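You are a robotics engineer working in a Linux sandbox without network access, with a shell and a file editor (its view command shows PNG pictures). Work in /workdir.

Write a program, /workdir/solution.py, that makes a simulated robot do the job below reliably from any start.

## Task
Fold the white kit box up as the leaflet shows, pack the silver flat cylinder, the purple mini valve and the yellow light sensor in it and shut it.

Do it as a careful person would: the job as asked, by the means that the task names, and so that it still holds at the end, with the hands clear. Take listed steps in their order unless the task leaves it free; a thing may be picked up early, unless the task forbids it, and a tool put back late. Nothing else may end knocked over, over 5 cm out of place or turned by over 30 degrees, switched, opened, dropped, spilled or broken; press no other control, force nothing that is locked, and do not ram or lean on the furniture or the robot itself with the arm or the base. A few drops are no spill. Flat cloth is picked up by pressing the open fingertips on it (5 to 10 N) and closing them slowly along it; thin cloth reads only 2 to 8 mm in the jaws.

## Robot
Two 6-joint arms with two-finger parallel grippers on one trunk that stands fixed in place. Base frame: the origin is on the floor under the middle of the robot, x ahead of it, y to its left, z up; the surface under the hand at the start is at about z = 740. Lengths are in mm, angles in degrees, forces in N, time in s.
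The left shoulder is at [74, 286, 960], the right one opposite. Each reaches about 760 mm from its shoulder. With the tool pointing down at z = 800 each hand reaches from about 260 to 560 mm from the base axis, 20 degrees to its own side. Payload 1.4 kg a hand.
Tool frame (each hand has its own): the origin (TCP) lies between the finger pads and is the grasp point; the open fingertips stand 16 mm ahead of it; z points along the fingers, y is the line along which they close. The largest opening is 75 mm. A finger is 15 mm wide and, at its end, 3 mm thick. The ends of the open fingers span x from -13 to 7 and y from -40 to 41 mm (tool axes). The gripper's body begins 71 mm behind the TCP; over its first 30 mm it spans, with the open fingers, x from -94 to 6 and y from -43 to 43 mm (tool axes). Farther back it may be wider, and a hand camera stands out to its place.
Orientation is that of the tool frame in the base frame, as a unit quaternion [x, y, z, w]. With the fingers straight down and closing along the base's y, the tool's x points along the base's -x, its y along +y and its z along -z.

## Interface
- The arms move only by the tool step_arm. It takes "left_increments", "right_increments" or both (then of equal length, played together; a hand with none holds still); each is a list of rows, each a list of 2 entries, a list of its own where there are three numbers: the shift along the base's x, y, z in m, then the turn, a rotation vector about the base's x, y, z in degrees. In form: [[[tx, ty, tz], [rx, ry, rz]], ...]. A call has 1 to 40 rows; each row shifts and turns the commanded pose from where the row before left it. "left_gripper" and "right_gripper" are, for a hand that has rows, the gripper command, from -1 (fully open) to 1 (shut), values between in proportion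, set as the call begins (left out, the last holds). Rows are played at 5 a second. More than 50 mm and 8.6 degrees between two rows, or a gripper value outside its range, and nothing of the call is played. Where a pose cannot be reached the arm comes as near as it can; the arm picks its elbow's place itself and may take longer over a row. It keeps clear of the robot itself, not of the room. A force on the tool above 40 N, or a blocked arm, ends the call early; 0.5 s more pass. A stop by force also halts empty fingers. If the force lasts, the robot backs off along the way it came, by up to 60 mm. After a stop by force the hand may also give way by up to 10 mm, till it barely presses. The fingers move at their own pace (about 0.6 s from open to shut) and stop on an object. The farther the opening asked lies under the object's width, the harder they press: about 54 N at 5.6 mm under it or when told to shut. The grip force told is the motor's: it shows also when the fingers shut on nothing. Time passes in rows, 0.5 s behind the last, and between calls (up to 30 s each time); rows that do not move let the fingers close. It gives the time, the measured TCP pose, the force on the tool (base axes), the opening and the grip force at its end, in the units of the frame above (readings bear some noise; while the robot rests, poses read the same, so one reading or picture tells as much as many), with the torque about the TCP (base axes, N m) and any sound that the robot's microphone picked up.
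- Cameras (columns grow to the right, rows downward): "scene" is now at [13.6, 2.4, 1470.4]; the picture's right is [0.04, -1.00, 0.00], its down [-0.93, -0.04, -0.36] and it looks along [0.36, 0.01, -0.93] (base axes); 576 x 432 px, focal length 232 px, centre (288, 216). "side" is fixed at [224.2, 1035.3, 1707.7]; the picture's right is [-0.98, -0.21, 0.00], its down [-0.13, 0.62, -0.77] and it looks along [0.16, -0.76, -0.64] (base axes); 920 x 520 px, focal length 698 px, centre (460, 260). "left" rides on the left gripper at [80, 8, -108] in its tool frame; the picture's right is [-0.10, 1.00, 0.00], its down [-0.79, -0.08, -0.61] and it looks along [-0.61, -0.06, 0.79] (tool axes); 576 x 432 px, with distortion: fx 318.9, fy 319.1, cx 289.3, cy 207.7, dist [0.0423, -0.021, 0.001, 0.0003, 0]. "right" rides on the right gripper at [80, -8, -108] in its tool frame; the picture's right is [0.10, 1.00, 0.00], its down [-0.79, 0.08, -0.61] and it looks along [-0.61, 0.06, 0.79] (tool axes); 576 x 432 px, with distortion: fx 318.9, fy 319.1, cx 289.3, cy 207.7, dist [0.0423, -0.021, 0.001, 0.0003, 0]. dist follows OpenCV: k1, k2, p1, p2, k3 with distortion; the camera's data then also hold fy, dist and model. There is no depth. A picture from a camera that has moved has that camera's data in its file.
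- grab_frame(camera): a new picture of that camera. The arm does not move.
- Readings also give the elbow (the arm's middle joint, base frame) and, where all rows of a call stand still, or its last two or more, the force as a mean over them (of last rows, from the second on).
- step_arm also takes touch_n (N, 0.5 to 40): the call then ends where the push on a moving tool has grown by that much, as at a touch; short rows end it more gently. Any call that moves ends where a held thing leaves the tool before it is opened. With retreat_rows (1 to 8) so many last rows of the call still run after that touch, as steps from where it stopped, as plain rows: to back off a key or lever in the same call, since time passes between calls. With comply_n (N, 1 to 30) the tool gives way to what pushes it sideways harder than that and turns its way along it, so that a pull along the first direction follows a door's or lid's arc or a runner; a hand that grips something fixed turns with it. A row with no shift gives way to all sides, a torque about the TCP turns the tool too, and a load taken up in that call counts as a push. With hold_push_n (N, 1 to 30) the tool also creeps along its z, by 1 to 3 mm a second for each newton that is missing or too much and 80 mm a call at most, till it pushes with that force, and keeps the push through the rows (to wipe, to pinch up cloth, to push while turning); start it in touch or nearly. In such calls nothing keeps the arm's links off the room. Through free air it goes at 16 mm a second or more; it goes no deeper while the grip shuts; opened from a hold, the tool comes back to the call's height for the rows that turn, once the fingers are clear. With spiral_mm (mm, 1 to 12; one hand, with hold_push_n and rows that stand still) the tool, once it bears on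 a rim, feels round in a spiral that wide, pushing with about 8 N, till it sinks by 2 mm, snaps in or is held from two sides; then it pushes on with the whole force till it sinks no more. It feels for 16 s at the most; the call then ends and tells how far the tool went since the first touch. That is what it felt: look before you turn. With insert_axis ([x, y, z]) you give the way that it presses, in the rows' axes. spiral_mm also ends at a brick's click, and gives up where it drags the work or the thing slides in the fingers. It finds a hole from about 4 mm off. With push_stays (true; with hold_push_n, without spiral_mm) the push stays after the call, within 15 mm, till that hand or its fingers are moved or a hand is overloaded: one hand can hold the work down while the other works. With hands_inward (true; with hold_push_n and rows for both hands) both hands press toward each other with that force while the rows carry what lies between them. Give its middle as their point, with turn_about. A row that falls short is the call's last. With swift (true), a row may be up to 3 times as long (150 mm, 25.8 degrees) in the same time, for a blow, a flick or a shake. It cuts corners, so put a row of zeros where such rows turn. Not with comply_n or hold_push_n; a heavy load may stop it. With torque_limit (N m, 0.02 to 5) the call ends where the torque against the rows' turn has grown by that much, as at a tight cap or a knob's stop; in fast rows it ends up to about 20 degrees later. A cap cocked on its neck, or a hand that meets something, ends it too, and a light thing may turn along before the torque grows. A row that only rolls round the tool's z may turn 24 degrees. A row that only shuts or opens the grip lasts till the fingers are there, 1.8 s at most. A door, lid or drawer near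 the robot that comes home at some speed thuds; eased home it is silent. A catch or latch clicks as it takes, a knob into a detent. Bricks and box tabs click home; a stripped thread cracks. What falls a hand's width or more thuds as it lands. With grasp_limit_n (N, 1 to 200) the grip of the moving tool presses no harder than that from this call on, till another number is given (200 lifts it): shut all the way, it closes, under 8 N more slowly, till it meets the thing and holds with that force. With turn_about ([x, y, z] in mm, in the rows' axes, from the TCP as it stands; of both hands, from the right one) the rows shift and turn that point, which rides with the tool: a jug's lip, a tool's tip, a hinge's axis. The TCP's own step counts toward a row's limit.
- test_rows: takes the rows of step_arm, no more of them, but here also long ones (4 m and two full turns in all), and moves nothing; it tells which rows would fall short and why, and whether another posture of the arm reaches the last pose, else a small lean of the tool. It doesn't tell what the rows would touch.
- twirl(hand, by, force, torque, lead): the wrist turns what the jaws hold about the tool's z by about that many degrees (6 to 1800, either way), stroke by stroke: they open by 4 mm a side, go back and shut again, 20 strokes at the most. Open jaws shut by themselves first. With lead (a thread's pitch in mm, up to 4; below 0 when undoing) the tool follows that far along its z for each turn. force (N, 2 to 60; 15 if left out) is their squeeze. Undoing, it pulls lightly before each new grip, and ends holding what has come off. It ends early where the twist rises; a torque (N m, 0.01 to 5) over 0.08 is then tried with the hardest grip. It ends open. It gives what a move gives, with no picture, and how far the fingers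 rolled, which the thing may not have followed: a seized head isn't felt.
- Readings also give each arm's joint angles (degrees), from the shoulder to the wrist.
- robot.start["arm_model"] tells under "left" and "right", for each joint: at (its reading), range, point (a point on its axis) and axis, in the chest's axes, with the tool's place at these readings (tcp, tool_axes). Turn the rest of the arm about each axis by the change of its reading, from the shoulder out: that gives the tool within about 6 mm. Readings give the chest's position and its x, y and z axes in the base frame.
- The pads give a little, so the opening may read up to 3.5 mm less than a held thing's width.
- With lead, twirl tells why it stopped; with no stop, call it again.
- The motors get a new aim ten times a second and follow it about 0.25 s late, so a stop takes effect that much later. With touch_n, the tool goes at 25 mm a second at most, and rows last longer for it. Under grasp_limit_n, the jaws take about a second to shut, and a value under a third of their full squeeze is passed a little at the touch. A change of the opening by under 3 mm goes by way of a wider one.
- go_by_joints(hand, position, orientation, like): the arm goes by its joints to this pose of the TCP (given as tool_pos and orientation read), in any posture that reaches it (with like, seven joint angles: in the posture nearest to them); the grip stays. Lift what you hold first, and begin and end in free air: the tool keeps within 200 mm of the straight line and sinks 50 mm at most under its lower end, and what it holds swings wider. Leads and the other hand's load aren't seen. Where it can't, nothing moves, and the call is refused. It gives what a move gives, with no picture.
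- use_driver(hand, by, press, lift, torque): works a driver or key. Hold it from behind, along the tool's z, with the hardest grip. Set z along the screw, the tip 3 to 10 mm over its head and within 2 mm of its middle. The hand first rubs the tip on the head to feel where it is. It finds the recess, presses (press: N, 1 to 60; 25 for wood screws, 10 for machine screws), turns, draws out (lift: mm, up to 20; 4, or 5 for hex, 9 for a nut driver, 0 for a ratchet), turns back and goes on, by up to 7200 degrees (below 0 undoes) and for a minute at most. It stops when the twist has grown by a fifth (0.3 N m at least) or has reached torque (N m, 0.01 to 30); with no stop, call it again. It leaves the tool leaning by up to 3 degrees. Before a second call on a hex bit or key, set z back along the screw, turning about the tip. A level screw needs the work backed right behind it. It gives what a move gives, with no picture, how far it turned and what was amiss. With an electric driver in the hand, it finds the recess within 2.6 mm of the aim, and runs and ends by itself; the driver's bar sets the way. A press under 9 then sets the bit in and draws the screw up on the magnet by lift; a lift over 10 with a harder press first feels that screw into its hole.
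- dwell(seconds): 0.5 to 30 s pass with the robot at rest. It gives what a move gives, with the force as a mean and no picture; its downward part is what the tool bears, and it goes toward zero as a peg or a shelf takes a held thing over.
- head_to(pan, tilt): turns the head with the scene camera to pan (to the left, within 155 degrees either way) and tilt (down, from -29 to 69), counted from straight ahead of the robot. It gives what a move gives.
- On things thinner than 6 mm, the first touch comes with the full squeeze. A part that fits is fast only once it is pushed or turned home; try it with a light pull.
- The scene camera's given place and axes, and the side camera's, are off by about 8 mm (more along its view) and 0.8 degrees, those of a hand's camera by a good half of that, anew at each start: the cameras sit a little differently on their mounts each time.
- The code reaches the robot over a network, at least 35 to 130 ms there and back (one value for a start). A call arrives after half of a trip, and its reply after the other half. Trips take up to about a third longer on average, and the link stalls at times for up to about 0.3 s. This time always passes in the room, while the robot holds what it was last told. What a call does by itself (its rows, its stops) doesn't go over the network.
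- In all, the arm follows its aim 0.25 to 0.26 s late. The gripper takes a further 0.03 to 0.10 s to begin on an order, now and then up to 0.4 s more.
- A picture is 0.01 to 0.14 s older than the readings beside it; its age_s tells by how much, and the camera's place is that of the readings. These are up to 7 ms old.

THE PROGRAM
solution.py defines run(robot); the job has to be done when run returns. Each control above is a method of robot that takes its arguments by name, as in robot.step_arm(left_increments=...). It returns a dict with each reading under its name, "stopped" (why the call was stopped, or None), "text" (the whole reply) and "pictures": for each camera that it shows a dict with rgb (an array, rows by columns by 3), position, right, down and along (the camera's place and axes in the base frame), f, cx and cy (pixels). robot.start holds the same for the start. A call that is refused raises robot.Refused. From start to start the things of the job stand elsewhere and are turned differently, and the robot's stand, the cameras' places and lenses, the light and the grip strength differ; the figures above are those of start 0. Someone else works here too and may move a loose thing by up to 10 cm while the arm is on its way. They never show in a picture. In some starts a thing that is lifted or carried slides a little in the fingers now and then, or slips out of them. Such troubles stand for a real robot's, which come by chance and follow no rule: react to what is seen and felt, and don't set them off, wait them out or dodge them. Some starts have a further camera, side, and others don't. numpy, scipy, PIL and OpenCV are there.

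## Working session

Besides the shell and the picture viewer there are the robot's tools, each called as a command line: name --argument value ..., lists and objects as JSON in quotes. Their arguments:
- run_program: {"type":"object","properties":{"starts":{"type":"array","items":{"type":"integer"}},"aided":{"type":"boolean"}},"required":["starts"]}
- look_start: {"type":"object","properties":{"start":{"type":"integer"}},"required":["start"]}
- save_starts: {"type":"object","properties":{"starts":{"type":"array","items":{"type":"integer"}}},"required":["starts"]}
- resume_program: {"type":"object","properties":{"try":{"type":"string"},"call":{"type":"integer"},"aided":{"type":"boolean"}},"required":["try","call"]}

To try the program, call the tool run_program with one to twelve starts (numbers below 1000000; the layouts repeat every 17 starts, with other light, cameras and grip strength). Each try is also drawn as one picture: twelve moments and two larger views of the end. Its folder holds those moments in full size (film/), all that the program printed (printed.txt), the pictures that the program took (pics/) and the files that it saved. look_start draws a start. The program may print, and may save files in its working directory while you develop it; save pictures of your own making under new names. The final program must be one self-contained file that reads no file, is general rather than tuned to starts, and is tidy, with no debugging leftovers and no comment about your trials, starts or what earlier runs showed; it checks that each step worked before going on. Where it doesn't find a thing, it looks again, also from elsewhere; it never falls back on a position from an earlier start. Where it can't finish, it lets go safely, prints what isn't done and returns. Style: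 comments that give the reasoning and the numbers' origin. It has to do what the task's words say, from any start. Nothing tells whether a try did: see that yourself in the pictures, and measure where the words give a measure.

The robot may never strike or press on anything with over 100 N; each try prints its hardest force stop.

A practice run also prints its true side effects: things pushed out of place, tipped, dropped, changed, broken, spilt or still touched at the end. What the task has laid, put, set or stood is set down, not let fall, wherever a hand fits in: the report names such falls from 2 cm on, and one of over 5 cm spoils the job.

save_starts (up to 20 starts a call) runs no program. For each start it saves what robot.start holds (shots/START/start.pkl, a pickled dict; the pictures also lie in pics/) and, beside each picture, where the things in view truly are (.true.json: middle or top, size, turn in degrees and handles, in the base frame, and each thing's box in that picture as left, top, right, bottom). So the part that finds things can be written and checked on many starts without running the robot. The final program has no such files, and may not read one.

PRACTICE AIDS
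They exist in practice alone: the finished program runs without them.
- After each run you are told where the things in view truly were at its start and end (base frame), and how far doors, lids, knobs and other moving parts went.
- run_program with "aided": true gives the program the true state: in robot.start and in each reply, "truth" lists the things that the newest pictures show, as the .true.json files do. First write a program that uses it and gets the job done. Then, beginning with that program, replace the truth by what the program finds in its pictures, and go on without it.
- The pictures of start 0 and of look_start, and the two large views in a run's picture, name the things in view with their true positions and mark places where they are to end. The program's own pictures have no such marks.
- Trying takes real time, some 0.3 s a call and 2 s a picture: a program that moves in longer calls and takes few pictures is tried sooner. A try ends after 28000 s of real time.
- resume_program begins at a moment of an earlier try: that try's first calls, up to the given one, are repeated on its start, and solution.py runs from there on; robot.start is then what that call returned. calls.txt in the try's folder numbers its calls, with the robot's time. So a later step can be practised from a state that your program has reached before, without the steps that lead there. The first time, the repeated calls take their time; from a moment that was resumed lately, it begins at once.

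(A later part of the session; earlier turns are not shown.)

View /workdir/runs/063_start24/film.png

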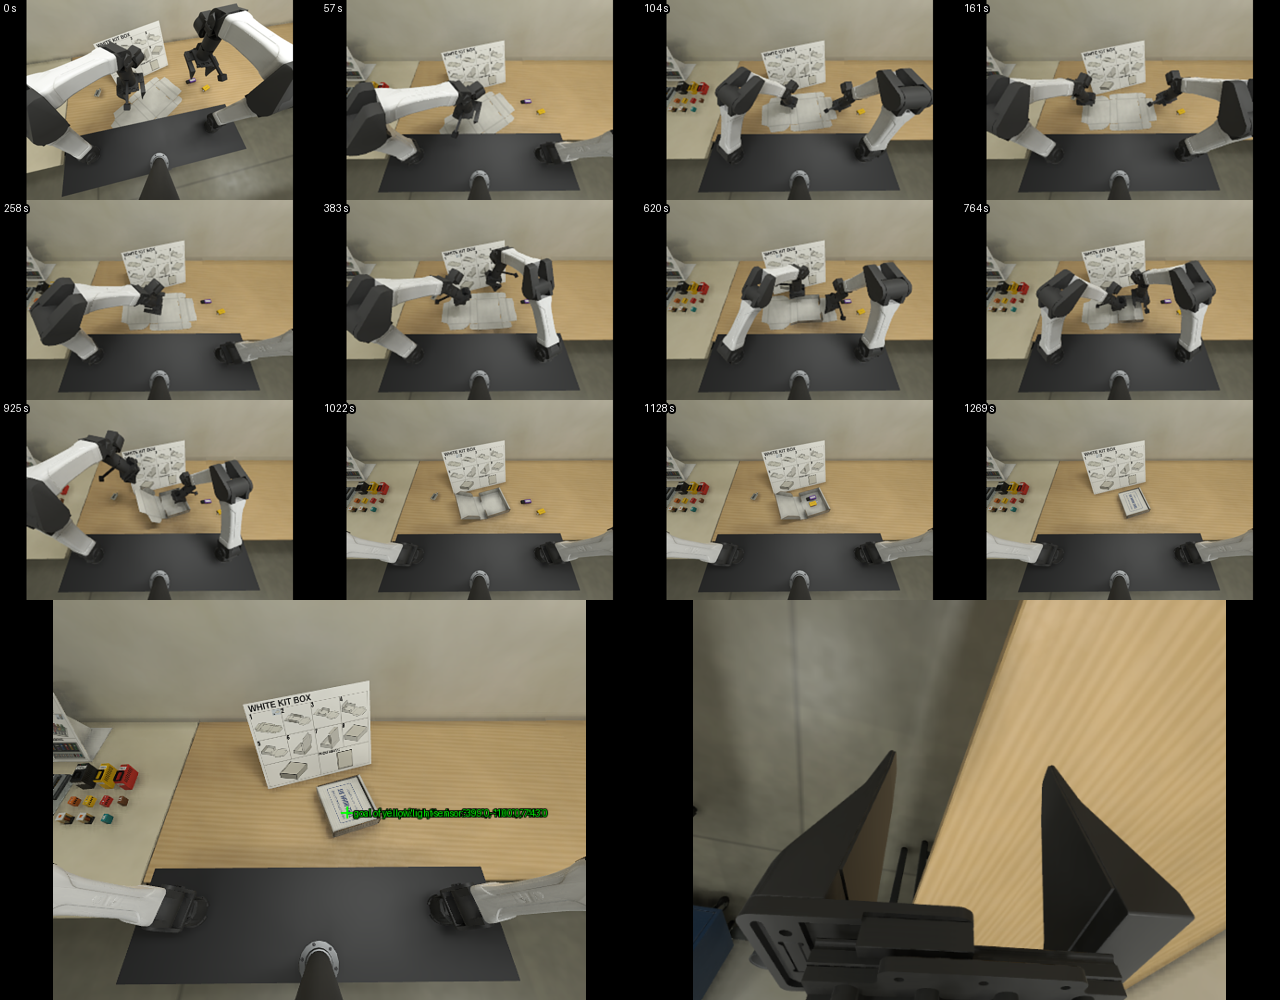

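```bash
cd /workdir; for s in 18 19 25; do ./sm 063_start$s | cut -c1-260; done; grep -h "slide\|^STEP\|FAILED" runs/063_start19/log.txt | sed -n '5,60p' | cut -c1-200
```

```text
== 063_start18
0 begin@0
1 calibrate@5
2 clear_the_way@24 v25(-24,-8,-3) s25(-31,-12,3) c25(-10,-1,-3) c27(-6,-1,-3) FAILED
2 clear_the_way@40 v43(-24,-8,-3) s43(-31,-11,3) c43(-19,-12,3)
3 slide@43
   58 slide:1230 l[188 373 5] e[1 -3 2] F[8 2 -14] g0 r[31 -47 17] e[19 10 14] F[-9 -4 -14] g0 box=(389,-62,3,2) NOTE ['stopped in row 2 (right hand): the arm was blocked (hand on something outside); the commanded pose is now the me
  Beginning the step anew: stopped in row 2 (right hand): the arm was blocked (hand on something outside); the commanded pose is now the measured one.
3 slide@65
4 calibrate@90
5 loosen_side[-1]@127
  Beginning the step anew: a pose is beyond the reach of the right arm.
5 loosen_side[-1]@135
  Beginning the step anew: a pose is beyond the reach of the right arm.
5 loosen_side[-1]@144
  Beginning the step anew: a pose is beyond the reach of the right arm.
  Not done: folding the sides up, and all that comes after it.
  END 151 {'box': (386, -54, 1, 2), 'cylinder': (329, 384, 18, 9), 'valve': (221, -440, -33, 9), 'sensor': (432, -480, 3, 9)}
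== 063_start19
0 begin@0
1 calibrate@5
2 clear_the_way@24 v25(-17,-7,-5) s25(-15,-1,3) c25(9,-2,2) v27(-7,-1,-2) FAILED
2 clear_the_way@41 v44(-17,-5,-6) s44(-15,-1,9) c44(10,-2,-1)
3 slide@44
   58 slide:1230 l[-73 306 14] e[11 2 11] F[-9 -1 -11] g0 r[69 -140 10] e[36 6 7] F[1 1 -7] g0 box=(397,-60,0,1) NOTE ['stopped in row 2 (left hand): the arm was blocked (hand on something outside); the commanded pose is now the mea
  Beginning the step anew: stopped in row 2 (left hand): the arm was blocked (hand on something outside); the commanded pose is now the measured one.
3 slide@65
   78 slide:1230 l[0 300 15] e[20 1 12] F[-10 -3 -10] g0 r[-2 -162 11] e[7 2 8] F[-4 -2 -11] g0 box=(390,-62,1,2) NOTE ['stopped in row 2 (left hand): the arm was blocked (hand on something outside); the commanded pose is now the me
  Beginning the step anew: stopped in row 2 (left hand): the arm was blocked (hand on something outside); the commanded pose is now the measured one.
3 slide@85
4 calibrate@85
5 loosen_overhang@122 |128r side-=0(0) 214/215 |139r side-=1(1) 208/209 FAILED
5 loosen_overhang@139 |141r side-=1(1) 211/212 |150r side-=0(0) 213/214 FAILED
5 loosen_overhang@150 |152r side-=0(0) 220/221 |161r side-=1(1) 214/215 FAILED
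  Not done: folding the sides up, and all that comes after it.
  END 166 {'box': (392, -62, 1, 1), 'cylinder': (456, 459, -155, 9), 'valve': (462, -356, 174, 9), 'sensor': (410, -438, -159, 9)}
== 063_start25
0 begin@0
1 calibrate@5
2 clear_the_way@24 v25(-18,-8,0) s25(-22,-4,3) c25(20,-4,-7) s27(-10,-4,-3) FAILED
2 clear_the_way@40 v43(-19,-7,0) s43(-24,1,-7) c43(21,-4,-7)
3 slide@43 FAILED
3 slide@65
4 calibrate@85
5 loosen_overhang@122 |130r side-=0(0) 174/178 |138r [-2,-4,-1]side-=1(0) 168/173 FAILED
5 loosen_overhang@138 |140r side-=1(0) 174/176 |148r side-=1(0) 172/174 FAILED
5 loosen_overhang@148 |150r [-2,-4,-1]side-=1(0) 179/179 |158r [-2,-4,-1]side-=1(0) 179/180 FAILED
  Not done: folding the sides up, and all that comes after it.
  END 163 {'box': (387, -63, 3, 1), 'cylinder': (426, 498, 175, 9), 'valve': (614, -292, 3, 9), 'sensor': (410, -356, -8, 9)}
STEP 2 clear_the_way call 41
STEP 3 slide call 44
 45 slide/pin:1224 l[-4 304 87] e[-4 1 -3] F[0 0 1] g0 
 46 slide/pin:1224 l[-5 304 13] e[-5 1 -1] F[1 0 0] g0 
 47 slide/pin:1224 l[0 305 13] e[0 2 -1] F[1 0 0] g0 box=(390,-73,-13,2)
 48 slide/pin:1224 l[3 305 14] e[3 2 11] F[1 0 -15] g0 box=(391,-73,-14,2)
 49 slide/pin:1224 r[0 -161 91] e[0 -1 1] F[0 0 0] g0 
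 50 slide/pin:1224 r[-5 -160 13] e[-5 0 -1] F[0 0 2] g0 
 51 slide/pin:1224 r[-2 -161 13] e[-2 -1 -1] F[0 0 1] g0 
 52 slide/pin:1224 r[6 -159 18] e[6 1 4] F[1 1 -2] g0 
 53 slide/pin:1224 r[1 -160 12] e[1 0 -2] F[0 0 0] g0 
 54 slide/pin:1224 r[0 -160 7] e[0 0 4] F[1 1 -11] g0 
 55 slide:1229 l[-69 305 11] e[15 1 8] F[-5 0 -7] g0 r[16 -150 7] e[-17 -4 4] F[7 5 -20] g0 box=(385,-64,-5,2)
 56 slide:1230 l[-72 306 12] e[12 2 9] F[-6 -1 -10] g0 r[25 -146 8] e[-9 -1 5] F[8 5 -18] g0 box=(388,-62,-3,2)
 57 slide:1230 l[-80 305 12] e[4 1 9] F[-7 0 -15] g0 r[62 -139 9] e[28 7 6] F[3 1 -4] g0 box=(397,-60,0,2)
 58 slide:1230 l[-73 306 14] e[11 2 11] F[-9 -1 -11] g0 r[69 -140 10] e[36 6 7] F[1 1 -7] g0 box=(397,-60,0,1) NOTE ['stopped in row 2 (left hand): the arm was blocked (hand on something outside); the
STEP 3 slide call 65
 66 slide/pin:1224 l[-2 305 87] e[-2 2 -3] F[0 0 1] g0 
 67 slide/pin:1224 l[-4 306 11] e[-4 3 -3] F[0 0 1] g0 
 68 slide/pin:1224 l[0 305 12] e[0 2 -2] F[-1 -1 6] g0 box=(398,-60,0,2)
 69 slide/pin:1224 l[-1 305 12] e[-1 2 -2] F[-2 -1 8] g0 
 70 slide/pin:1224 l[-1 302 14] e[-1 -1 0] F[-1 0 3] g0 
 71 slide/pin:1224 l[3 302 12] e[3 -1 9] F[1 0 -14] g0 box=(398,-60,0,1)
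 72 slide/pin:1224 r[-3 -161 87] e[-3 -1 -3] F[0 0 0] g0 box=(398,-59,0,1)
 73 slide/pin:1224 r[-4 -161 11] e[-4 -1 -3] F[0 1 0] g0 
 74 slide/pin:1224 r[1 -161 14] e[1 -1 0] F[0 1 0] g0 
 75 slide/pin:1224 r[0 -161 7] e[0 -1 4] F[1 1 -11] g0 
 76 slide:1229 l[-3 302 11] e[18 4 8] F[-6 -3 -5] g0 r[-6 -163 8] e[3 1 5] F[-3 -2 -9] g0 box=(393,-61,0,1)
 77 slide:1230 l[-4 301 12] e[17 3 9] F[-8 -3 -7] g0 r[-8 -163 8] e[1 1 5] F[-4 -2 -7] g0 box=(392,-61,0,1)
 78 slide:1230 l[0 300 15] e[20 1 12] F[-10 -3 -10] g0 r[-2 -162 11] e[7 2 8] F[-4 -2 -11] g0 box=(390,-62,1,2) NOTE ['stopped in row 2 (left hand): the arm was blocked (hand on something outside); th
STEP 3 slide call 85
DONE 3 slide
STEP 4 calibrate call 85
STEP 5 loosen_overhang call 122
FAILED 5 loosen_overhang
STEP 5 loosen_overhang call 139
FAILED 5 loosen_overhang
STEP 5 loosen_overhang call 150
FAILED 5 loosen_overhang
```

```bash
cd /workdir; for s in 17 20 23 27 31 33; do ./sm 063_start$s 15 | cut -c1-250; done
```

```text
== 063_start17
15 roll_front@281 |283r [2,5,0]front=43(45) inner=1(1) top=42(40) 203/237 click
16 shift_tray@298 |302r [-3,4,0] 63/99 |309r  67/103
17 loosen_lid@309 |317l [0,4,0]back=5(0) flap=-1(0) lid=-5(None) 135/184 |328l [-1,4,1]back=6(0) flap=1(1) lid=-6(None) 140/190 FAILED
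17 loosen_lid@328 |330l [-1,4,0]back=5(0) flap=0(1) lid=-5(None) 138/184 |340l [-1,4,0]back=4(0) flap=-2(1) lid=0(None) 119/167
18 raise_lid@340
   346 raise_lid:1903 l[26 324 4] e[1 14 2] F[-1 -11 -10] g75 NOTE ['stopped in row 5 (left hand): the force on the tool passed its limit at 40 N (the readings are from after the stop); the commanded pose is now the measured one']
  Beginning the step anew: stopped in row 5 (left hand): the force on the tool passed its limit at 40 N (the readings are from after the stop); the commanded pose is now the measured one.
18 raise_lid@355
   366 raise_lid:1903 l[28 340 4] e[3 30 2] F[-2 -25 -26] g75 NOTE ['stopped in row 4 (left hand): the force on the tool passed its limit at 40 N (the readings are from after the stop); the commanded pose is now the measured one']
  Beginning the step anew: stopped in row 4 (left hand): the force on the tool passed its limit at 40 N (the readings are from after the stop); the commanded pose is now the measured one.
18 raise_lid@375
   387 raise_lid:1903 l[28 336 4] e[3 26 2] F[-1 -22 -22] g75 NOTE ['stopped in row 5 (left hand): the force on the tool passed its limit at 40 N (the readings are from after the stop); the commanded pose is now the measured one']
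  Beginning the step anew: stopped in row 5 (left hand): the force on the tool passed its limit at 40 N (the readings are from after the stop); the commanded pose is now the measured one.
  Not done: raising the lid, and all that comes after it.
  END 395 {'box': (411, -103, 16, 1), 'cylinder': (525, 406, 67, 9), 'valve': (571, -339, -53, 9), 'sensor': (548, -484, 134, 9)}
== 063_start20
15 roll_front@302 |304r front=45(45) inner=1(1) top=42(41) 168/204 click
16 shift_tray@321 |325r [-4,-3,-1] 43/89 |332r [-3,-6,-1] 87/125
17 loosen_lid@332 |340l back=5(0) flap=0(0) lid=-5(None) 143/183
   346 loosen_lid:1869 l[30 328 2] e[0 5 0] F[0 -8 -3] g24 NOTE ['stopped in row 8 (left hand): the force on the tool passed its limit at 40 N (the readings are from after the stop); the commanded pose is now the measured one']
  Beginning the step anew: stopped in row 8 (left hand): the force on the tool passed its limit at 40 N (the readings are from after the stop); the commanded pose is now the measured one.
17 loosen_lid@355 |363l back=5(0) flap=-0(0) lid=-5(None) 137/182 |372l back=5(0) flap=1(1) lid=0(None) 116/161
18 raise_lid@372
   378 raise_lid:1903 l[24 332 3] e[-1 23 1] F[-1 -18 -18] g75 NOTE ['stopped in row 5 (left hand): the force on the tool passed its limit at 40 N (the readings are from after the stop); the commanded pose is now the measured one']
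  Beginning the step anew: stopped in row 5 (left hand): the force on the tool passed its limit at 40 N (the readings are from after the stop); the commanded pose is now the measured one.
18 raise_lid@387
   399 raise_lid:1903 l[26 343 3] e[1 33 1] F[-2 -28 -31] g74 NOTE ['stopped in row 4 (left hand): the force on the tool passed its limit at 40 N (the readings are from after the stop); the commanded pose is now the measured one']
  Beginning the step anew: stopped in row 4 (left hand): the force on the tool passed its limit at 40 N (the readings are from after the stop); the commanded pose is now the measured one.
18 raise_lid@408
   420 raise_lid:1903 l[26 343 3] e[1 33 1] F[-2 -28 -31] g74 NOTE ['stopped in row 4 (left hand): the force on the tool passed its limit at 40 N (the readings are from after the stop); the commanded pose is now the measured one']
  Beginning the step anew: stopped in row 4 (left hand): the force on the tool passed its limit at 40 N (the readings are from after the stop); the commanded pose is now the measured one.
  Not done: raising the lid, and all that comes after it.
  END 428 {'box': (408, -97, 17, 2), 'cylinder': (665, 311, 170, 9), 'valve': (536, -342, -178, 9), 'sensor': (445, -355, -8, 9)}
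== 063_start23
15 roll_front@285 |287r front=42(44) inner=1(1) top=43(42) 182/223 click
16 shift_tray@307 |311r [-6,-2,-1] 60/96 |320r [-4,-3,-1] 54/85
17 loosen_lid@320 |328l back=5(0) flap=-1(0) lid=-5(None) 128/180 |337l [-6,0,-1]back=5(0) flap=0(1) lid=-1(None) 123/183
18 raise_lid@337
   343 raise_lid:1903 l[27 329 4] e[2 19 2] F[1 -16 -15] g75 NOTE ['stopped in row 5 (left hand): the force on the tool passed its limit at 40 N (the readings are from after the stop); the commanded pose is now the measured one']
  Beginning the step anew: stopped in row 5 (left hand): the force on the tool passed its limit at 40 N (the readings are from after the stop); the commanded pose is now the measured one.
18 raise_lid@352
   364 raise_lid:1903 l[29 343 5] e[4 33 3] F[0 -30 -31] g75 NOTE ['stopped in row 4 (left hand): the force on the tool passed its limit at 40 N (the readings are from after the stop); the commanded pose is now the measured one']
  Beginning the step anew: stopped in row 4 (left hand): the force on the tool passed its limit at 40 N (the readings are from after the stop); the commanded pose is now the measured one.
18 raise_lid@373
   382 raise_lid:1903 l[29 333 4] e[4 23 2] F[0 -19 -18] g75 NOTE ['stopped in row 5 (left hand): the force on the tool passed its limit at 40 N (the readings are from after the stop); the commanded pose is now the measured one']
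  Beginning the step anew: stopped in row 5 (left hand): the force on the tool passed its limit at 40 N (the readings are from after the stop); the commanded pose is now the measured one.
  Not done: raising the lid, and all that comes after it.
  END 390 {'box': (414, -98, 17, 2), 'cylinder': (227, 378, -116, 9), 'valve': (470, -347, 171, 9), 'sensor': (327, -366, 58, 9)}
== 063_start27
15 roll_front@347 |349r front=45(44) inner=-1(1) top=41(41) 160/187 FAILED
15 roll_front@370 |373r [0,5,-1]front=86(90) inner=99(108) top=80(70) 125/148 click
16 shift_tray@384 |388r [-4,3,-1] 83/101 |395r  81/101
17 loosen_lid@395 |401l [-2,5,0]back=4(0) flap=1(0) lid=-4(None) 148/186 |412l [-4,4,0]back=4(0) flap=1(0) lid=-4(None) 146/186 FAILED
17 loosen_lid@412 |414l [-3,4,0]back=4(0) flap=1(0) lid=-4(None) 149/186 |425l [-3,4,0]back=5(0) flap=1(0) lid=-5(None) 142/188 FAILED
17 loosen_lid@425 |427l [-4,4,0]back=4(0) flap=1(0) lid=-4(None) 143/184 |438l [-3,4,0]back=4(0) flap=1(0) lid=-4(None) 146/192 FAILED
17 loosen_lid@438 |440l [-4,4,0]back=4(0) flap=1(0) lid=-4(None) 142/186 |450l [-3,4,0]back=4(0) flap=1(0) lid=-5(None) 149/188 FAILED
  Not done: raising the lid, and all that comes after it.
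  END 455 {'box': (407, -103, 17, 1), 'cylinder': (485, 346, 7, 9), 'valve': (432, -361, -96, 9), 'sensor': (320, -408, 22, 9)}
== 063_start31
15 roll_front@313 |315r front=44(43) inner=-0(0) top=41(42) 172/228 click
16 shift_tray@331 |335r  87/98 |341r  77/86
17 loosen_lid@341 |349l back=3(0) flap=-1(0) lid=-3(None) 141/177
   354 loosen_lid:1869 l[31 324 4] e[1 1 2] F[0 -6 -2] g24 NOTE ['stopped in row 8 (left hand): the force on the tool passed its limit at 40 N (the readings are from after the stop); the commanded pose is now the measured one']
  Beginning the step anew: stopped in row 8 (left hand): the force on the tool passed its limit at 40 N (the readings are from after the stop); the commanded pose is now the measured one.
17 loosen_lid@363 |370l back=3(0) flap=-1(0) lid=-3(None) 146/182 |380l back=3(0) flap=1(1) lid=2(None) 129/178
18 raise_lid@380
   386 raise_lid:1903 l[26 345 5] e[1 36 3] F[-2 -29 -28] g74 NOTE ['stopped in row 4 (right hand): the force on the tool passed its limit at 40 N (the readings are from after the stop); the commanded pose is now the measured one']
  Beginning the step anew: stopped in row 4 (right hand): the force on the tool passed its limit at 40 N (the readings are from after the stop); the commanded pose is now the measured one.
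18 raise_lid@395
  Beginning the step anew: a pose is beyond the reach of the left arm.
18 raise_lid@412
   424 raise_lid:1903 l[26 347 6] e[1 37 4] F[-3 -32 -32] g75 NOTE ['stopped in row 4 (right hand): the force on the tool passed its limit at 40 N (the readings are from after the stop); the commanded pose is now the measured one']
  Beginning the step anew: stopped in row 4 (right hand): the force on the tool passed its limit at 40 N (the readings are from after the stop); the commanded pose is now the measured one.
  Not done: raising the lid, and all that comes after it.
  END 432 {'box': (406, -104, 16, 1), 'cylinder': (329, -363, 166, 9), 'valve': (470, 418, -28, 9), 'sensor': (377, 485, -162, 9)}
== 063_start33
15 roll_front@368 |370r front=44(44) inner=0(1) top=43(44) 165/200 click
16 shift_tray@395 |399r  63/83 |406r  66/83
17 loosen_lid@406 |415l back=3(0) flap=-1(0) lid=-3(None) 151/184 |426l back=3(0) flap=-0(0) lid=-4(None) 151/184 FAILED
17 loosen_lid@426 |428l back=3(0) flap=-0(0) lid=-3(None) 153/185 |439l back=3(0) flap=1(1) lid=1(None) 141/167
18 raise_lid@439
   445 raise_lid:1903 l[25 324 4] e[0 14 2] F[0 -13 -13] g75 lid=5 NOTE ['stopped in row 6 (left hand): the force on the tool passed its limit at 40 N (the readings are from after the stop); the commanded pose is now the measured on
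  Beginning the step anew: stopped in row 6 (left hand): the force on the tool passed its limit at 40 N (the readings are from after the stop); the commanded pose is now the measured one.
18 raise_lid@454
   463 raise_lid:1903 l[29 335 5] e[4 25 3] F[0 -24 -25] g75 NOTE ['stopped in row 4 (left hand): the force on the tool passed its limit at 40 N (the readings are from after the stop); the commanded pose is now the measured one']
  Beginning the step anew: stopped in row 4 (left hand): the force on the tool passed its limit at 40 N (the readings are from after the stop); the commanded pose is now the measured one.
18 raise_lid@472
   483 raise_lid:1903 l[29 334 5] e[4 24 3] F[0 -22 -24] g75 NOTE ['stopped in row 5 (left hand): the force on the tool passed its limit at 40 N (the readings are from after the stop); the commanded pose is now the measured one']
  Beginning the step anew: stopped in row 5 (left hand): the force on the tool passed its limit at 40 N (the readings are from after the stop); the commanded pose is now the measured one.
  Not done: raising the lid, and all that comes after it.
  END 491 {'box': (409, -102, 17, 1), 'cylinder': (467, 347, 7, 9), 'valve': (371, -403, 163, 9), 'sensor': (327, -501, -94, 9)}
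```

```bash
cd /workdir; st() { awk -v a="$2" -v b="$3" '/^STEP/{on=($2>=a && $2<=b)} on' runs/$1/log.txt | sed 's/ [a-z_]*\/\?[a-z_]*:[0-9]* / /' | cut -c1-${4:-130}; }; for s in 27 17 33 24 21; do echo == $s; st 063_start$s 17 17 | grep -v " r\[" | head -26; done
```

```text
== 27
STEP 17 loosen_lid call 395
 400 l[29 337 91] e[-1 2 1] F[1 -1 -1] g24 
 401 LOOK left d [2. 4.2 1.1] err [-1.5 5.1 0.1] back=4(0) flap=1(0) lid=-4(None) 148/186 
 402 l[28 337 21] e[-2 2 -1] F[1 -1 -1] g24 
 403 l[27 335 21] e[-3 0 -1] F[1 0 0] g24 
 404 l[31 335 24] e[1 0 2] F[0 -2 -2] g24 
 405 l[28 336 23] e[-2 1 1] F[1 -3 -3] g24 
 406 l[26 334 3] e[-4 3 1] F[0 -3 -4] g24 
 407 l[26 318 7] e[-4 -5 5] F[1 -3 -2] g24 
 408 l[26 310 30] e[-1 -7 7] F[0 -3 -2] g24 
 409 l[26 272 132] e[-1 -5 4] F[0 -3 -3] g24 
 410 l[24 310 53] e[-3 -2 1] F[1 -2 -1] g24 
 411 l[31 347 103] e[1 2 3] F[0 -5 -4] g24 
 412 LOOK left d [-2.4 -1.1 -0.2] err [-3.8 4. -0.2] back=4(0) flap=1(0) lid=-4(None) 146/186 
FAILED 17 loosen_lid
STEP 17 loosen_lid call 412
 413 l[28 338 89] e[-2 3 -1] F[0 -4 -3] g24 
 414 LOOK left d [0.6 0.4 0.2] err [-3.2 4.4 0.1] back=4(0) flap=1(0) lid=-4(None) 149/186 
 415 l[27 338 22] e[-3 3 0] F[1 -4 -4] g24 
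 416 l[31 337 24] e[1 2 2] F[1 -4 -4] g24 
 417 l[35 336 23] e[5 1 1] F[0 -4 -5] g24 
 418 l[24 336 22] e[-6 1 0] F[0 -5 -5] g24 
 419 l[25 333 3] e[-5 2 1] F[0 -3 -5] g24 
 420 l[27 318 7] e[-3 -5 5] F[1 -4 -2] g24 
 421 l[26 310 29] e[-1 -7 7] F[0 -3 -2] g24 
 422 l[26 273 132] e[-1 -5 4] F[0 -2 -2] g24 
== 17
STEP 17 loosen_lid call 309
 316 l[28 334 91] e[-2 -1 1] F[0 1 0] g24 
 317 LOOK left d [1.8 1.9 0.7] err [0.1 3.9 0.5] back=5(0) flap=-1(0) lid=-5(None) 135/184 
 318 l[26 335 20] e[-4 0 -2] F[0 1 0] g24 
 319 l[33 336 22] e[3 1 0] F[0 -1 -1] g24 
 320 l[27 334 23] e[-3 -1 1] F[0 0 0] g24 
 321 l[28 335 21] e[-2 0 -1] F[0 0 -1] g24 
 322 l[30 333 3] e[0 2 1] F[0 -1 -3] g24 
 323 l[29 322 4] e[-1 -1 2] F[0 -5 -2] g24 
 324 l[30 321 23] e[0 0 1] F[-1 -6 -1] g24 lid=3
 325 l[30 275 130] e[1 -6 2] F[-1 -1 -1] g24 
 326 l[26 310 51] e[-4 -6 -1] F[0 1 1] g24 
 327 l[30 347 101] e[0 2 1] F[-1 -4 -3] g24 
 328 LOOK left d [-0.7 0.6 0. ] err [-0.6 4.5 0.6] back=6(0) flap=1(1) lid=-6(None) 140/190 
FAILED 17 loosen_lid
STEP 17 loosen_lid call 328
 329 l[29 336 88] e[-1 1 -2] F[0 -1 -1] g24 
 330 LOOK left d [-0.6 -0.9 -0. ] err [-1.2 3.6 0.5] back=5(0) flap=0(1) lid=-5(None) 138/184 
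 331 l[26 337 21] e[-4 2 -1] F[0 -2 -2] g24 
 332 l[30 333 24] e[0 -2 2] F[0 -1 -2] g24 
 333 l[30 335 22] e[0 0 0] F[-1 0 -1] g24 
 334 l[31 334 3] e[1 3 1] F[0 -2 -5] g24 
 335 l[31 322 3] e[1 -1 1] F[0 -4 -1] g24 lid=-1
 336 l[32 320 22] e[1 0 0] F[0 -5 0] g24 lid=3
 337 l[31 281 129] e[0 0 1] F[-1 -4 -3] g24 flap=4 back=12
 338 l[27 314 49] e[-4 -2 -2] F[0 -1 0] g24 flap=1
== 33
STEP 17 loosen_lid call 406
 414 l[29 337 90] e[-1 2 0] F[0 -1 -1] g24 
 415 LOOK left d [2.8 1.2 0.8] err [1.9 1.4 -0.2] back=3(0) flap=-1(0) lid=-3(None) 151/184 
 416 l[25 338 22] e[-5 3 0] F[1 -2 -2] g24 
 417 l[35 335 23] e[5 0 1] F[1 -1 -1] g24 
 418 l[28 336 23] e[-2 1 1] F[0 -1 -1] g24 
 419 l[30 336 23] e[0 1 1] F[0 -1 -2] g24 
 420 l[31 335 4] e[1 4 2] F[0 -4 -6] g24 
 421 l[30 322 5] e[0 -1 3] F[0 -5 -2] g24 
 422 l[27 313 31] e[-3 -8 8] F[0 -3 -2] g24 
 423 l[31 276 133] e[1 -6 6] F[0 -2 -3] g24 
 424 l[28 314 52] e[-2 -2 1] F[0 -2 -1] g24 
 425 l[31 348 102] e[1 3 2] F[0 -5 -4] g24 
 426 LOOK left d [-1.7 -0.9 -0.1] err [0.2 0.5 -0.3] back=3(0) flap=-0(0) lid=-4(None) 151/184 
FAILED 17 loosen_lid
STEP 17 loosen_lid call 426
 427 l[27 338 90] e[-3 3 0] F[0 -3 -3] g24 
 428 LOOK left d [-0.7 -0.1 0. ] err [-0.5 0.5 -0.3] back=3(0) flap=-0(0) lid=-3(None) 153/185 
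 429 l[27 337 23] e[-3 2 1] F[0 -3 -3] g24 
 430 l[32 336 23] e[2 1 1] F[0 -4 -5] g24 
 431 l[31 336 24] e[1 1 2] F[0 -3 -3] g24 
 432 l[32 336 23] e[2 1 1] F[0 -3 -4] g24 
 433 l[28 334 4] e[-2 3 2] F[0 -3 -5] g24 
 434 l[28 323 4] e[-2 0 2] F[0 -5 -2] g24 
 435 l[28 322 24] e[0 0 1] F[0 -6 -2] g24 lid=3
 436 l[28 282 130] e[-1 0 3] F[0 -5 -4] g24 box=(409,-102,16,1) flap=4 back=13
== 24
STEP 17 loosen_lid call 333
 338 l[26 333 89] e[-4 -2 -1] F[0 2 2] g24 box=(398,-103,17,1)
 339 LOOK left d [0.2 0.9 0.6] err [-0.6 2.3 -0.7] back=4(0) flap=1(0) lid=-5(None) 130/171 
 340 l[25 334 18] e[-5 -1 -4] F[0 2 1] g24 
 341 l[29 334 21] e[-1 -1 -1] F[0 2 2] g24 
 342 l[29 333 2] e[-1 2 0] F[-1 -1 -3] g24 
 343 l[29 320 3] e[-1 -3 1] F[-1 -3 1] g24 
 344 l[29 319 22] e[0 -1 -1] F[-2 -3 1] g24 lid=3
 345 l[28 279 129] e[-1 -1 2] F[-1 -3 -2] g24 box=(398,-103,16,1) flap=4 back=11
 346 l[29 315 46] e[0 0 -6] F[-1 1 3] g24 lid=11
 347 l[29 345 100] e[-1 0 0] F[-1 -1 -1] g24 flap=1 back=0
 348 LOOK left d [1. -1.5 -0.3] err [0.3 0.8 -0. ] back=2(0) flap=-2(1) lid=4(None) 107/150 
DONE 17 loosen_lid
== 21
STEP 17 loosen_lid call 347
 354 l[28 333 90] e[-2 -2 0] F[1 2 3] g24 
 355 LOOK left d [-2.9 0.4 0.1] err [-3.3 -2.3 -0.3] back=4(0) flap=1(0) lid=-5(None) 153/197 
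 356 l[26 335 19] e[-4 0 -3] F[0 1 2] g24 
 357 l[30 334 22] e[0 -1 0] F[1 2 3] g24 
 358 l[29 333 2] e[-1 2 0] F[0 -1 -3] g24 
 359 l[29 320 4] e[-1 -3 2] F[0 -3 0] g24 
 360 l[29 318 25] e[0 0 2] F[0 -6 -1] g24 lid=3
 361 l[28 278 129] e[0 -1 2] F[0 -4 -2] g24 flap=4 back=11
 362 l[29 314 50] e[0 0 -2] F[0 -1 1] g24 back=1
 363 l[31 345 101] e[1 0 1] F[-1 -2 -2] g24 flap=1
 364 LOOK left d [-0.9 0.5 -0.3] err [-4.2 -1.8 -0.6] back=5(0) flap=2(1) lid=1(None) 128/193 
DONE 17 loosen_lid
```

```bash
cd /workdir; wc -l src/*.py hooks.py; cat src/1_geometry.py src/2_box.py
```

```text
   165 src/1_geometry.py
   147 src/2_box.py
   278 src/3_vision.py
   373 src/4_arm.py
   280 src/5_bench.py
   253 src/6_parts.py
   671 src/7_fold.py
   134 hooks.py
  2301 total
"""Fold the white kit box from its flat blank, pack three parts in it and shut it.

The arms are soft and read their pose some degrees wrong, so the program first calibrates them on
the blank, whose outline is known. It slides the blank to where both hands reach it well and
follows the leaflet: sides, ears, front wall, inner wall, back wall and lid, wings and flap; then
it packs and shuts. One hand pins the card while the other folds. Card springs back by about half,
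so a crease that has to stay is folded well past its place and held there. Each step is checked
with a camera, the jaws or the microphone, and is begun anew if it has not worked.

Units are mm, degrees and N. A pose is a place p and a matrix R whose columns are the axes.
"""
import copy
from contextlib import suppress
from functools import lru_cache
from itertools import product

import cv2
import numpy as np
from scipy.ndimage import label, map_coordinates, median_filter, minimum_filter1d
from scipy.optimize import least_squares
from scipy.spatial.transform import Rotation

TABLE = 740.0                       # height of the table top
SIDE = {'left': 1, 'right': -1}     # sign of y on each hand's side
OTHER = {'left': 'right', 'right': 'left'}
UP = np.array([0.0, 0.0, 1.0])
ZERO = np.zeros(3)


class Setback(Exception):
    """A move was stopped or something was not seen: the step has to be begun anew."""


class Slip(Setback):
    """A move was stopped because something left the jaws."""


# ---------------------------------------------------------------------------------------------
# Rotations and the arms' kinematics
# ---------------------------------------------------------------------------------------------

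def rotation(vector):
    return cv2.Rodrigues(np.radians(np.asarray(vector, float)))[0]


def rotation_vector(R):
    return np.degrees(Rotation.from_matrix(R).as_rotvec())


def rot_x(angle):
    return rotation([angle, 0, 0])


def rot_y(angle):
    return rotation([0, angle, 0])


def rot_z(angle):
    return rotation([0, 0, angle])


def sin(angle):
    return np.sin(np.radians(angle))


def cos(angle):
    return np.cos(np.radians(angle))


def heading(vector):
    return np.degrees(np.arctan2(vector[1], vector[0]))


def wrap(angle, period=360):
    return (angle + period / 2) % period - period / 2


def length(vector):
    return np.linalg.norm(vector, axis=-1)


DOWN = np.diag([-1.0, 1.0, -1.0])   # fingers straight down, closing along y
TIP = 16.0                          # the fingertips stand this far ahead of the TCP
WRIST = np.array([-44, 0, -166.3])  # where the wrist's last two axes meet, in tool axes


def tool(toward, tilt=0, roll=0):
    """Tool axes with the fingers leaning by tilt toward a heading; the camera trails at roll 0."""
    return rot_z(toward) @ rot_y(-tilt) @ DOWN @ rot_z(roll)


# Links and joint ranges are those of robot.start["arm_model"], without its third joint, which
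# never moves. The elbow is kept from its last 20 degrees, where the arm is all but straight.
JOINT_RANGE = np.array([[-148, 173], [-88, 118], [20, 175], [-88, 88], [2, 178], [-118, 118]])


def shoulder(hand):
    return np.array([60.0, 300.0 * SIDE[hand], 960.0])


def forward(hand, q):
    """The TCP's place, its axes and the Jacobian (mm and radians) at joint angles q."""
    s = SIDE[hand]
    chain = (([0, 0, -s], q[0], [20, 0, 0]), ([0, 1, 0], q[1], [0, 0, 264]),
             ([0, 1, 0], q[2] - 90, [245, 0, 60]), ([0, 1, 0], q[3], [74, 0, 0]),
             ([0, 0, s], q[4] - 90, [0, 0, 0]), ([-s, 0, 0], q[5], [166.3, 0, -44]))
    p, R, axes, pivots = shoulder(hand), np.eye(3), [], []
    for axis, angle, link in chain:
        axes.append(R @ axis)
        pivots.append(p)
        R = R @ rotation(np.array(axis) * angle)
        p = p + R @ link
    jacobian = np.vstack([np.cross(axes, p - np.array(pivots)).T, np.transpose(axes)])
    return p, R @ [[0, 0, 1], [0, 1, 0], [-1, 0, 0]], jacobian


def inverse(hand, p, R):
    """Joint angles for a pose of the TCP, elbow up; None beyond the arm's reach."""
    s, x, z = SIDE[hand], R[:, 0], R[:, 2]
    wrist = p + R @ WRIST - shoulder(hand)
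    out = rot_z(heading(wrist))[:, 0]
    pitch = np.degrees(np.arctan2(-z[2], z @ out))
    yaw = np.degrees(np.arcsin(np.clip(z @ np.cross(UP, out), -1, 1)))
    r, h = wrist @ out - 20 - 74 * cos(pitch), wrist[2] + 74 * sin(pitch)
    upper, fore, span = 264.0, np.hypot(245, 60), np.hypot(r, h)
    if not upper - fore < span < upper + fore:
        return None
    elbow = np.degrees(np.arccos((upper**2 + fore**2 - span**2) / (2 * upper * fore)))
    rise = heading([r, h]) + np.degrees(np.arccos((upper**2 + span**2 - fore**2)
                                                  / (2 * upper * span)))
    slope = rise - 180 + elbow - heading([245, 60])
    unrolled = -(out * sin(pitch) + UP * cos(pitch))
    roll = heading([unrolled @ x, np.cross(unrolled, x) @ z])
    return np.array([-s * heading(wrist), 90 - rise, rise - slope, pitch + slope,
                     90 + s * yaw, -s * roll])


def joint_room(hand, p, R, point=(0, 0, TIP)):
    """Degrees left to the nearest joint limit with that point of the tool at p; < 0 out of reach."""
    q = inverse(hand, p - R @ point, R)
    return -99.0 if q is None else min((q - JOINT_RANGE[:, 0]).min(), (JOINT_RANGE[:, 1] - q).min())


@lru_cache(maxsize=None)
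def hand_points(gap):
    """Points 13 mm apart or less on the hand's outside, in tool axes, without the fingers' ends.

    A finger is a triangular plate that is straight on the camera's side and thickens toward its
    root; its measures are from the hand camera's pictures, the body's from the task's text.
    """
    points = []
    for z in np.arange(-8, -70, -12):
        back = np.interp(-z, [1, 22, 39, 49, 54], [-20, -40, -60, -80, -105])
        outer = gap / 2 + np.interp(-z, [0, 20, 38, 54], [8, 15, 22, 30])
        points += [(x, y, z) for x in np.linspace(back, 6.5, int(-back / 13) + 3)
                   for y in (-outer, -gap / 2, gap / 2, outer)]
    points += [(x, y, z) for x in np.linspace(-94, 6, 9) for y in np.linspace(-43, 43, 8)
               for z in (-71, -86, -101)]
    points += [(-44 + 32 * cos(a), 32 * sin(a), z) for a in range(0, 360, 24)
               for z in range(-113, -200, -13)]
    points += [(x, y, z) for x in (20, 33, 46, 59, 70, 80, 91, 102) for y in (-24, -12, 0, 12, 24)
               for z in ((-98, -110, -120, -130) if x >= 70 else (-120,))]
    return np.array(points, float)


# ---------------------------------------------------------------------------------------------
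# The box: flat panels on hinges
# ---------------------------------------------------------------------------------------------
# The box's axes start in the middle of its floor: v runs toward the lid and u across, away from
# the robot. Names with + lie at +u. The outline was measured in hand-camera pictures of the blank.

CARD = 3.0      # the card's thickness; the hinges lie in its middle plane


def make_panels():
    """name: (parent, outline in the flat blank, a point on the hinge, direction away from it)"""
    def both(half):
        return half + [(-u, v) for u, v in half[::-1]]

    panels = {
        'base': (None, both([(91.5, -81.5), (91.5, 81.5)]), (0, 0), (0, 1)),
        'back': ('base', both([(92, 81.5), (92, 129.7)]), (0, 81.5), (0, 1)),
        'lid': ('back', both([(87.8, 129.7), (87.8, 282.5)]), (0, 129.7), (0, 1)),
        'flap': ('lid', both([(83, 282.5), (71, 323.5)]), (0, 282.5), (0, 1)),
        'front': ('base', both([(92.3, -129.6), (92.3, -81.5)]), (0, -81.5), (0, -1)),
        'top': ('front', both([(88, -136.3), (88, -129.6)]), (0, -129.6), (0, -1)),
        'inner': ('top', both([(28, -182.8), (30, -185.8), (60, -185.8), (62, -182.8),
                               (86, -182.8), (88, -136.3)]), (0, -136.3), (0, -1))}
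    side = [(91.5, -78.2), (140, -78.2), (140, 78.2), (91.5, 78.2)]
    front_ear = [(95, -138.7), (128, -138.7), (138, -118.7), (138, -78.2), (95, -78.2)]
    back_ear = [(95, 78.2), (138, 78.2), (138, 113.7), (128, 134.1), (95, 134.1)]
    wing = [(87, 136.2), (96.4, 138.3), (107, 146.7), (118, 161.7), (127.6, 180.4),
            (127.6, 261.4), (87, 277.5)]
    for s in (1, -1):
        for kind, parent, outline, hinge, way in (
                ('side', 'base', side, (91.5 * s, 0), (s, 0)),
                ('front ear', named('side', s), front_ear, (0, -78.2), (0, -1)),
                ('back ear', named('side', s), back_ear, (0, 78.2), (0, 1)),
                ('wing', 'lid', wing, (87 * s, 0), (s, 0))):
            panels[named(kind, s)] = (parent, [(s * u, v) for u, v in outline][::s], hinge, way)
    return panels


def named(kind, s):
    return kind + ('+' if s > 0 else '-')


PANELS = make_panels()
NAMES = list(PANELS)


def make_rim():
    """Points every 4 mm round each panel and both slots, on both faces of the card.

    Returns their places, their outward directions, their faces (+-1), their panels' numbers and
    the numbers of the panels beyond (-1 where the card is cut).
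    """
    loops = [(name, PANELS[name][1]) for name in NAMES]
    loops += [('base', [(u, -73.2), (u + 36, -73.2), (u + 36, -77.7), (u, -77.7)])
              for u in (27, -63)]
    rows = []
    for name, loop in loops:
        loop = np.array(loop, float)
        for a, b in zip(loop, np.roll(loop, -1, 0)):
            size = length(b - a)
            if size < 6:
                continue
            out = np.array([b[1] - a[1], a[0] - b[0]]) / size
            for t in np.linspace(2.5 / size, 1 - 2.5 / size, max(2, int(size / 4))):
                x = a + t * (b - a)
                beyond = [i for i, other in enumerate(NAMES) if other != name and cv2.pointPolygonTest(
                    np.float32(PANELS[other][1]), tuple(x + 1.2 * out), False) > 0] + [-1]
                rows += [(*x, face * CARD / 2, *out, 0, face, NAMES.index(name), beyond[0])
                         for face in (1, -1)]
    rows = np.array(rows)
    return rows[:, :3], rows[:, 3:6], rows[:, 6], rows[:, 7].astype(int), rows[:, 8].astype(int)


def make_hull(outline):
    """The outward normals and offsets of an outline's convex hull."""
    corners = cv2.convexHull(np.float32(outline))[:, 0]
    sides = np.roll(corners, -1, 0) - corners
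    normals = np.c_[sides[:, 1], -sides[:, 0]] / length(sides)[:, None]
    return normals, (normals * corners).sum(1)


RIM_AT, RIM_OUT, RIM_FACE, RIM_PANEL, RIM_BEYOND = make_rim()
HULLS = [make_hull(PANELS[name][1]) for name in NAMES]


class Box:
    """Where the box lies and how far each hinge is folded up (0 is flat)."""

    def __init__(self, x, y, yaw, angle=None):
        self.p, self.R = np.array([x, y, TABLE + CARD / 2]), rot_z(yaw)
        self.angle = dict(angle or dict.fromkeys(NAMES, 0.0))

    @property
    def place(self):
        return np.array([self.p[0], self.p[1], heading(self.R[:, 0])])

    def bent(self, angles):
        box = copy.copy(self)
        box.angle = {**self.angle, **angles}
        return box

    def moved(self, change, pivot, hinges=()):
        """Shifted by change[:3], turned by change[3:6] about pivot, and bent by the rest."""
        box = self.bent({name: self.angle[name] + a for name, a in zip(hinges, change[6:])})
        turn = rotation(change[3:6])
        box.p, box.R = pivot + turn @ (self.p - pivot) + change[:3], turn @ self.R
        return box

    def frames(self):
        """For each panel, the R and p that take points of the flat blank to the room."""
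        frames = {None: (self.R, self.p)}
        for name, (parent, _, (u, v), (du, dv)) in PANELS.items():
            R, p = frames[parent]
            turned = R @ rotation(np.array([dv, -du, 0]) * self.angle[name])
            frames[name] = (turned, p + (R - turned) @ [u, v, 0])
        return tuple(np.array([frames[name][k] for name in NAMES]) for k in (0, 1))

    def spot(self, name, point):
        """Where a point of the flat blank is now, and its panel's axes."""
        R, p = (each[NAMES.index(name)] for each in self.frames())
        return p + R @ point, R

    def rim(self, numbers):
        R, p = (each[RIM_PANEL[numbers]] for each in self.frames())
        return np.einsum('nij,nj->ni', R, RIM_AT[numbers]) + p

    def outlines(self):
        return [np.c_[PANELS[name][1], np.zeros(len(PANELS[name][1]))] @ R.T + p
                for name, R, p in zip(NAMES, *self.frames())]

    def distance(self, points):
        """About how near the points come to the card."""
        nearest = np.inf
        for R, p, (normals, offsets) in zip(*self.frames(), HULLS):
            local = (points - p) @ R
            beside = np.maximum((local[:, :2] @ normals.T - offsets).max(1), 0)
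            nearest = min(nearest, np.hypot(beside, local[:, 2]).min())
        return nearest - CARD / 2

    def at(self, point, R=DOWN, force=ZERO):
        """A way point given in the box's axes, with its height counted from the table."""
        return self.p + self.R @ (point - UP * CARD / 2), self.R @ R, self.R @ force

    def local(self, p):
        return (p - self.p) @ self.R + UP * CARD / 2
```

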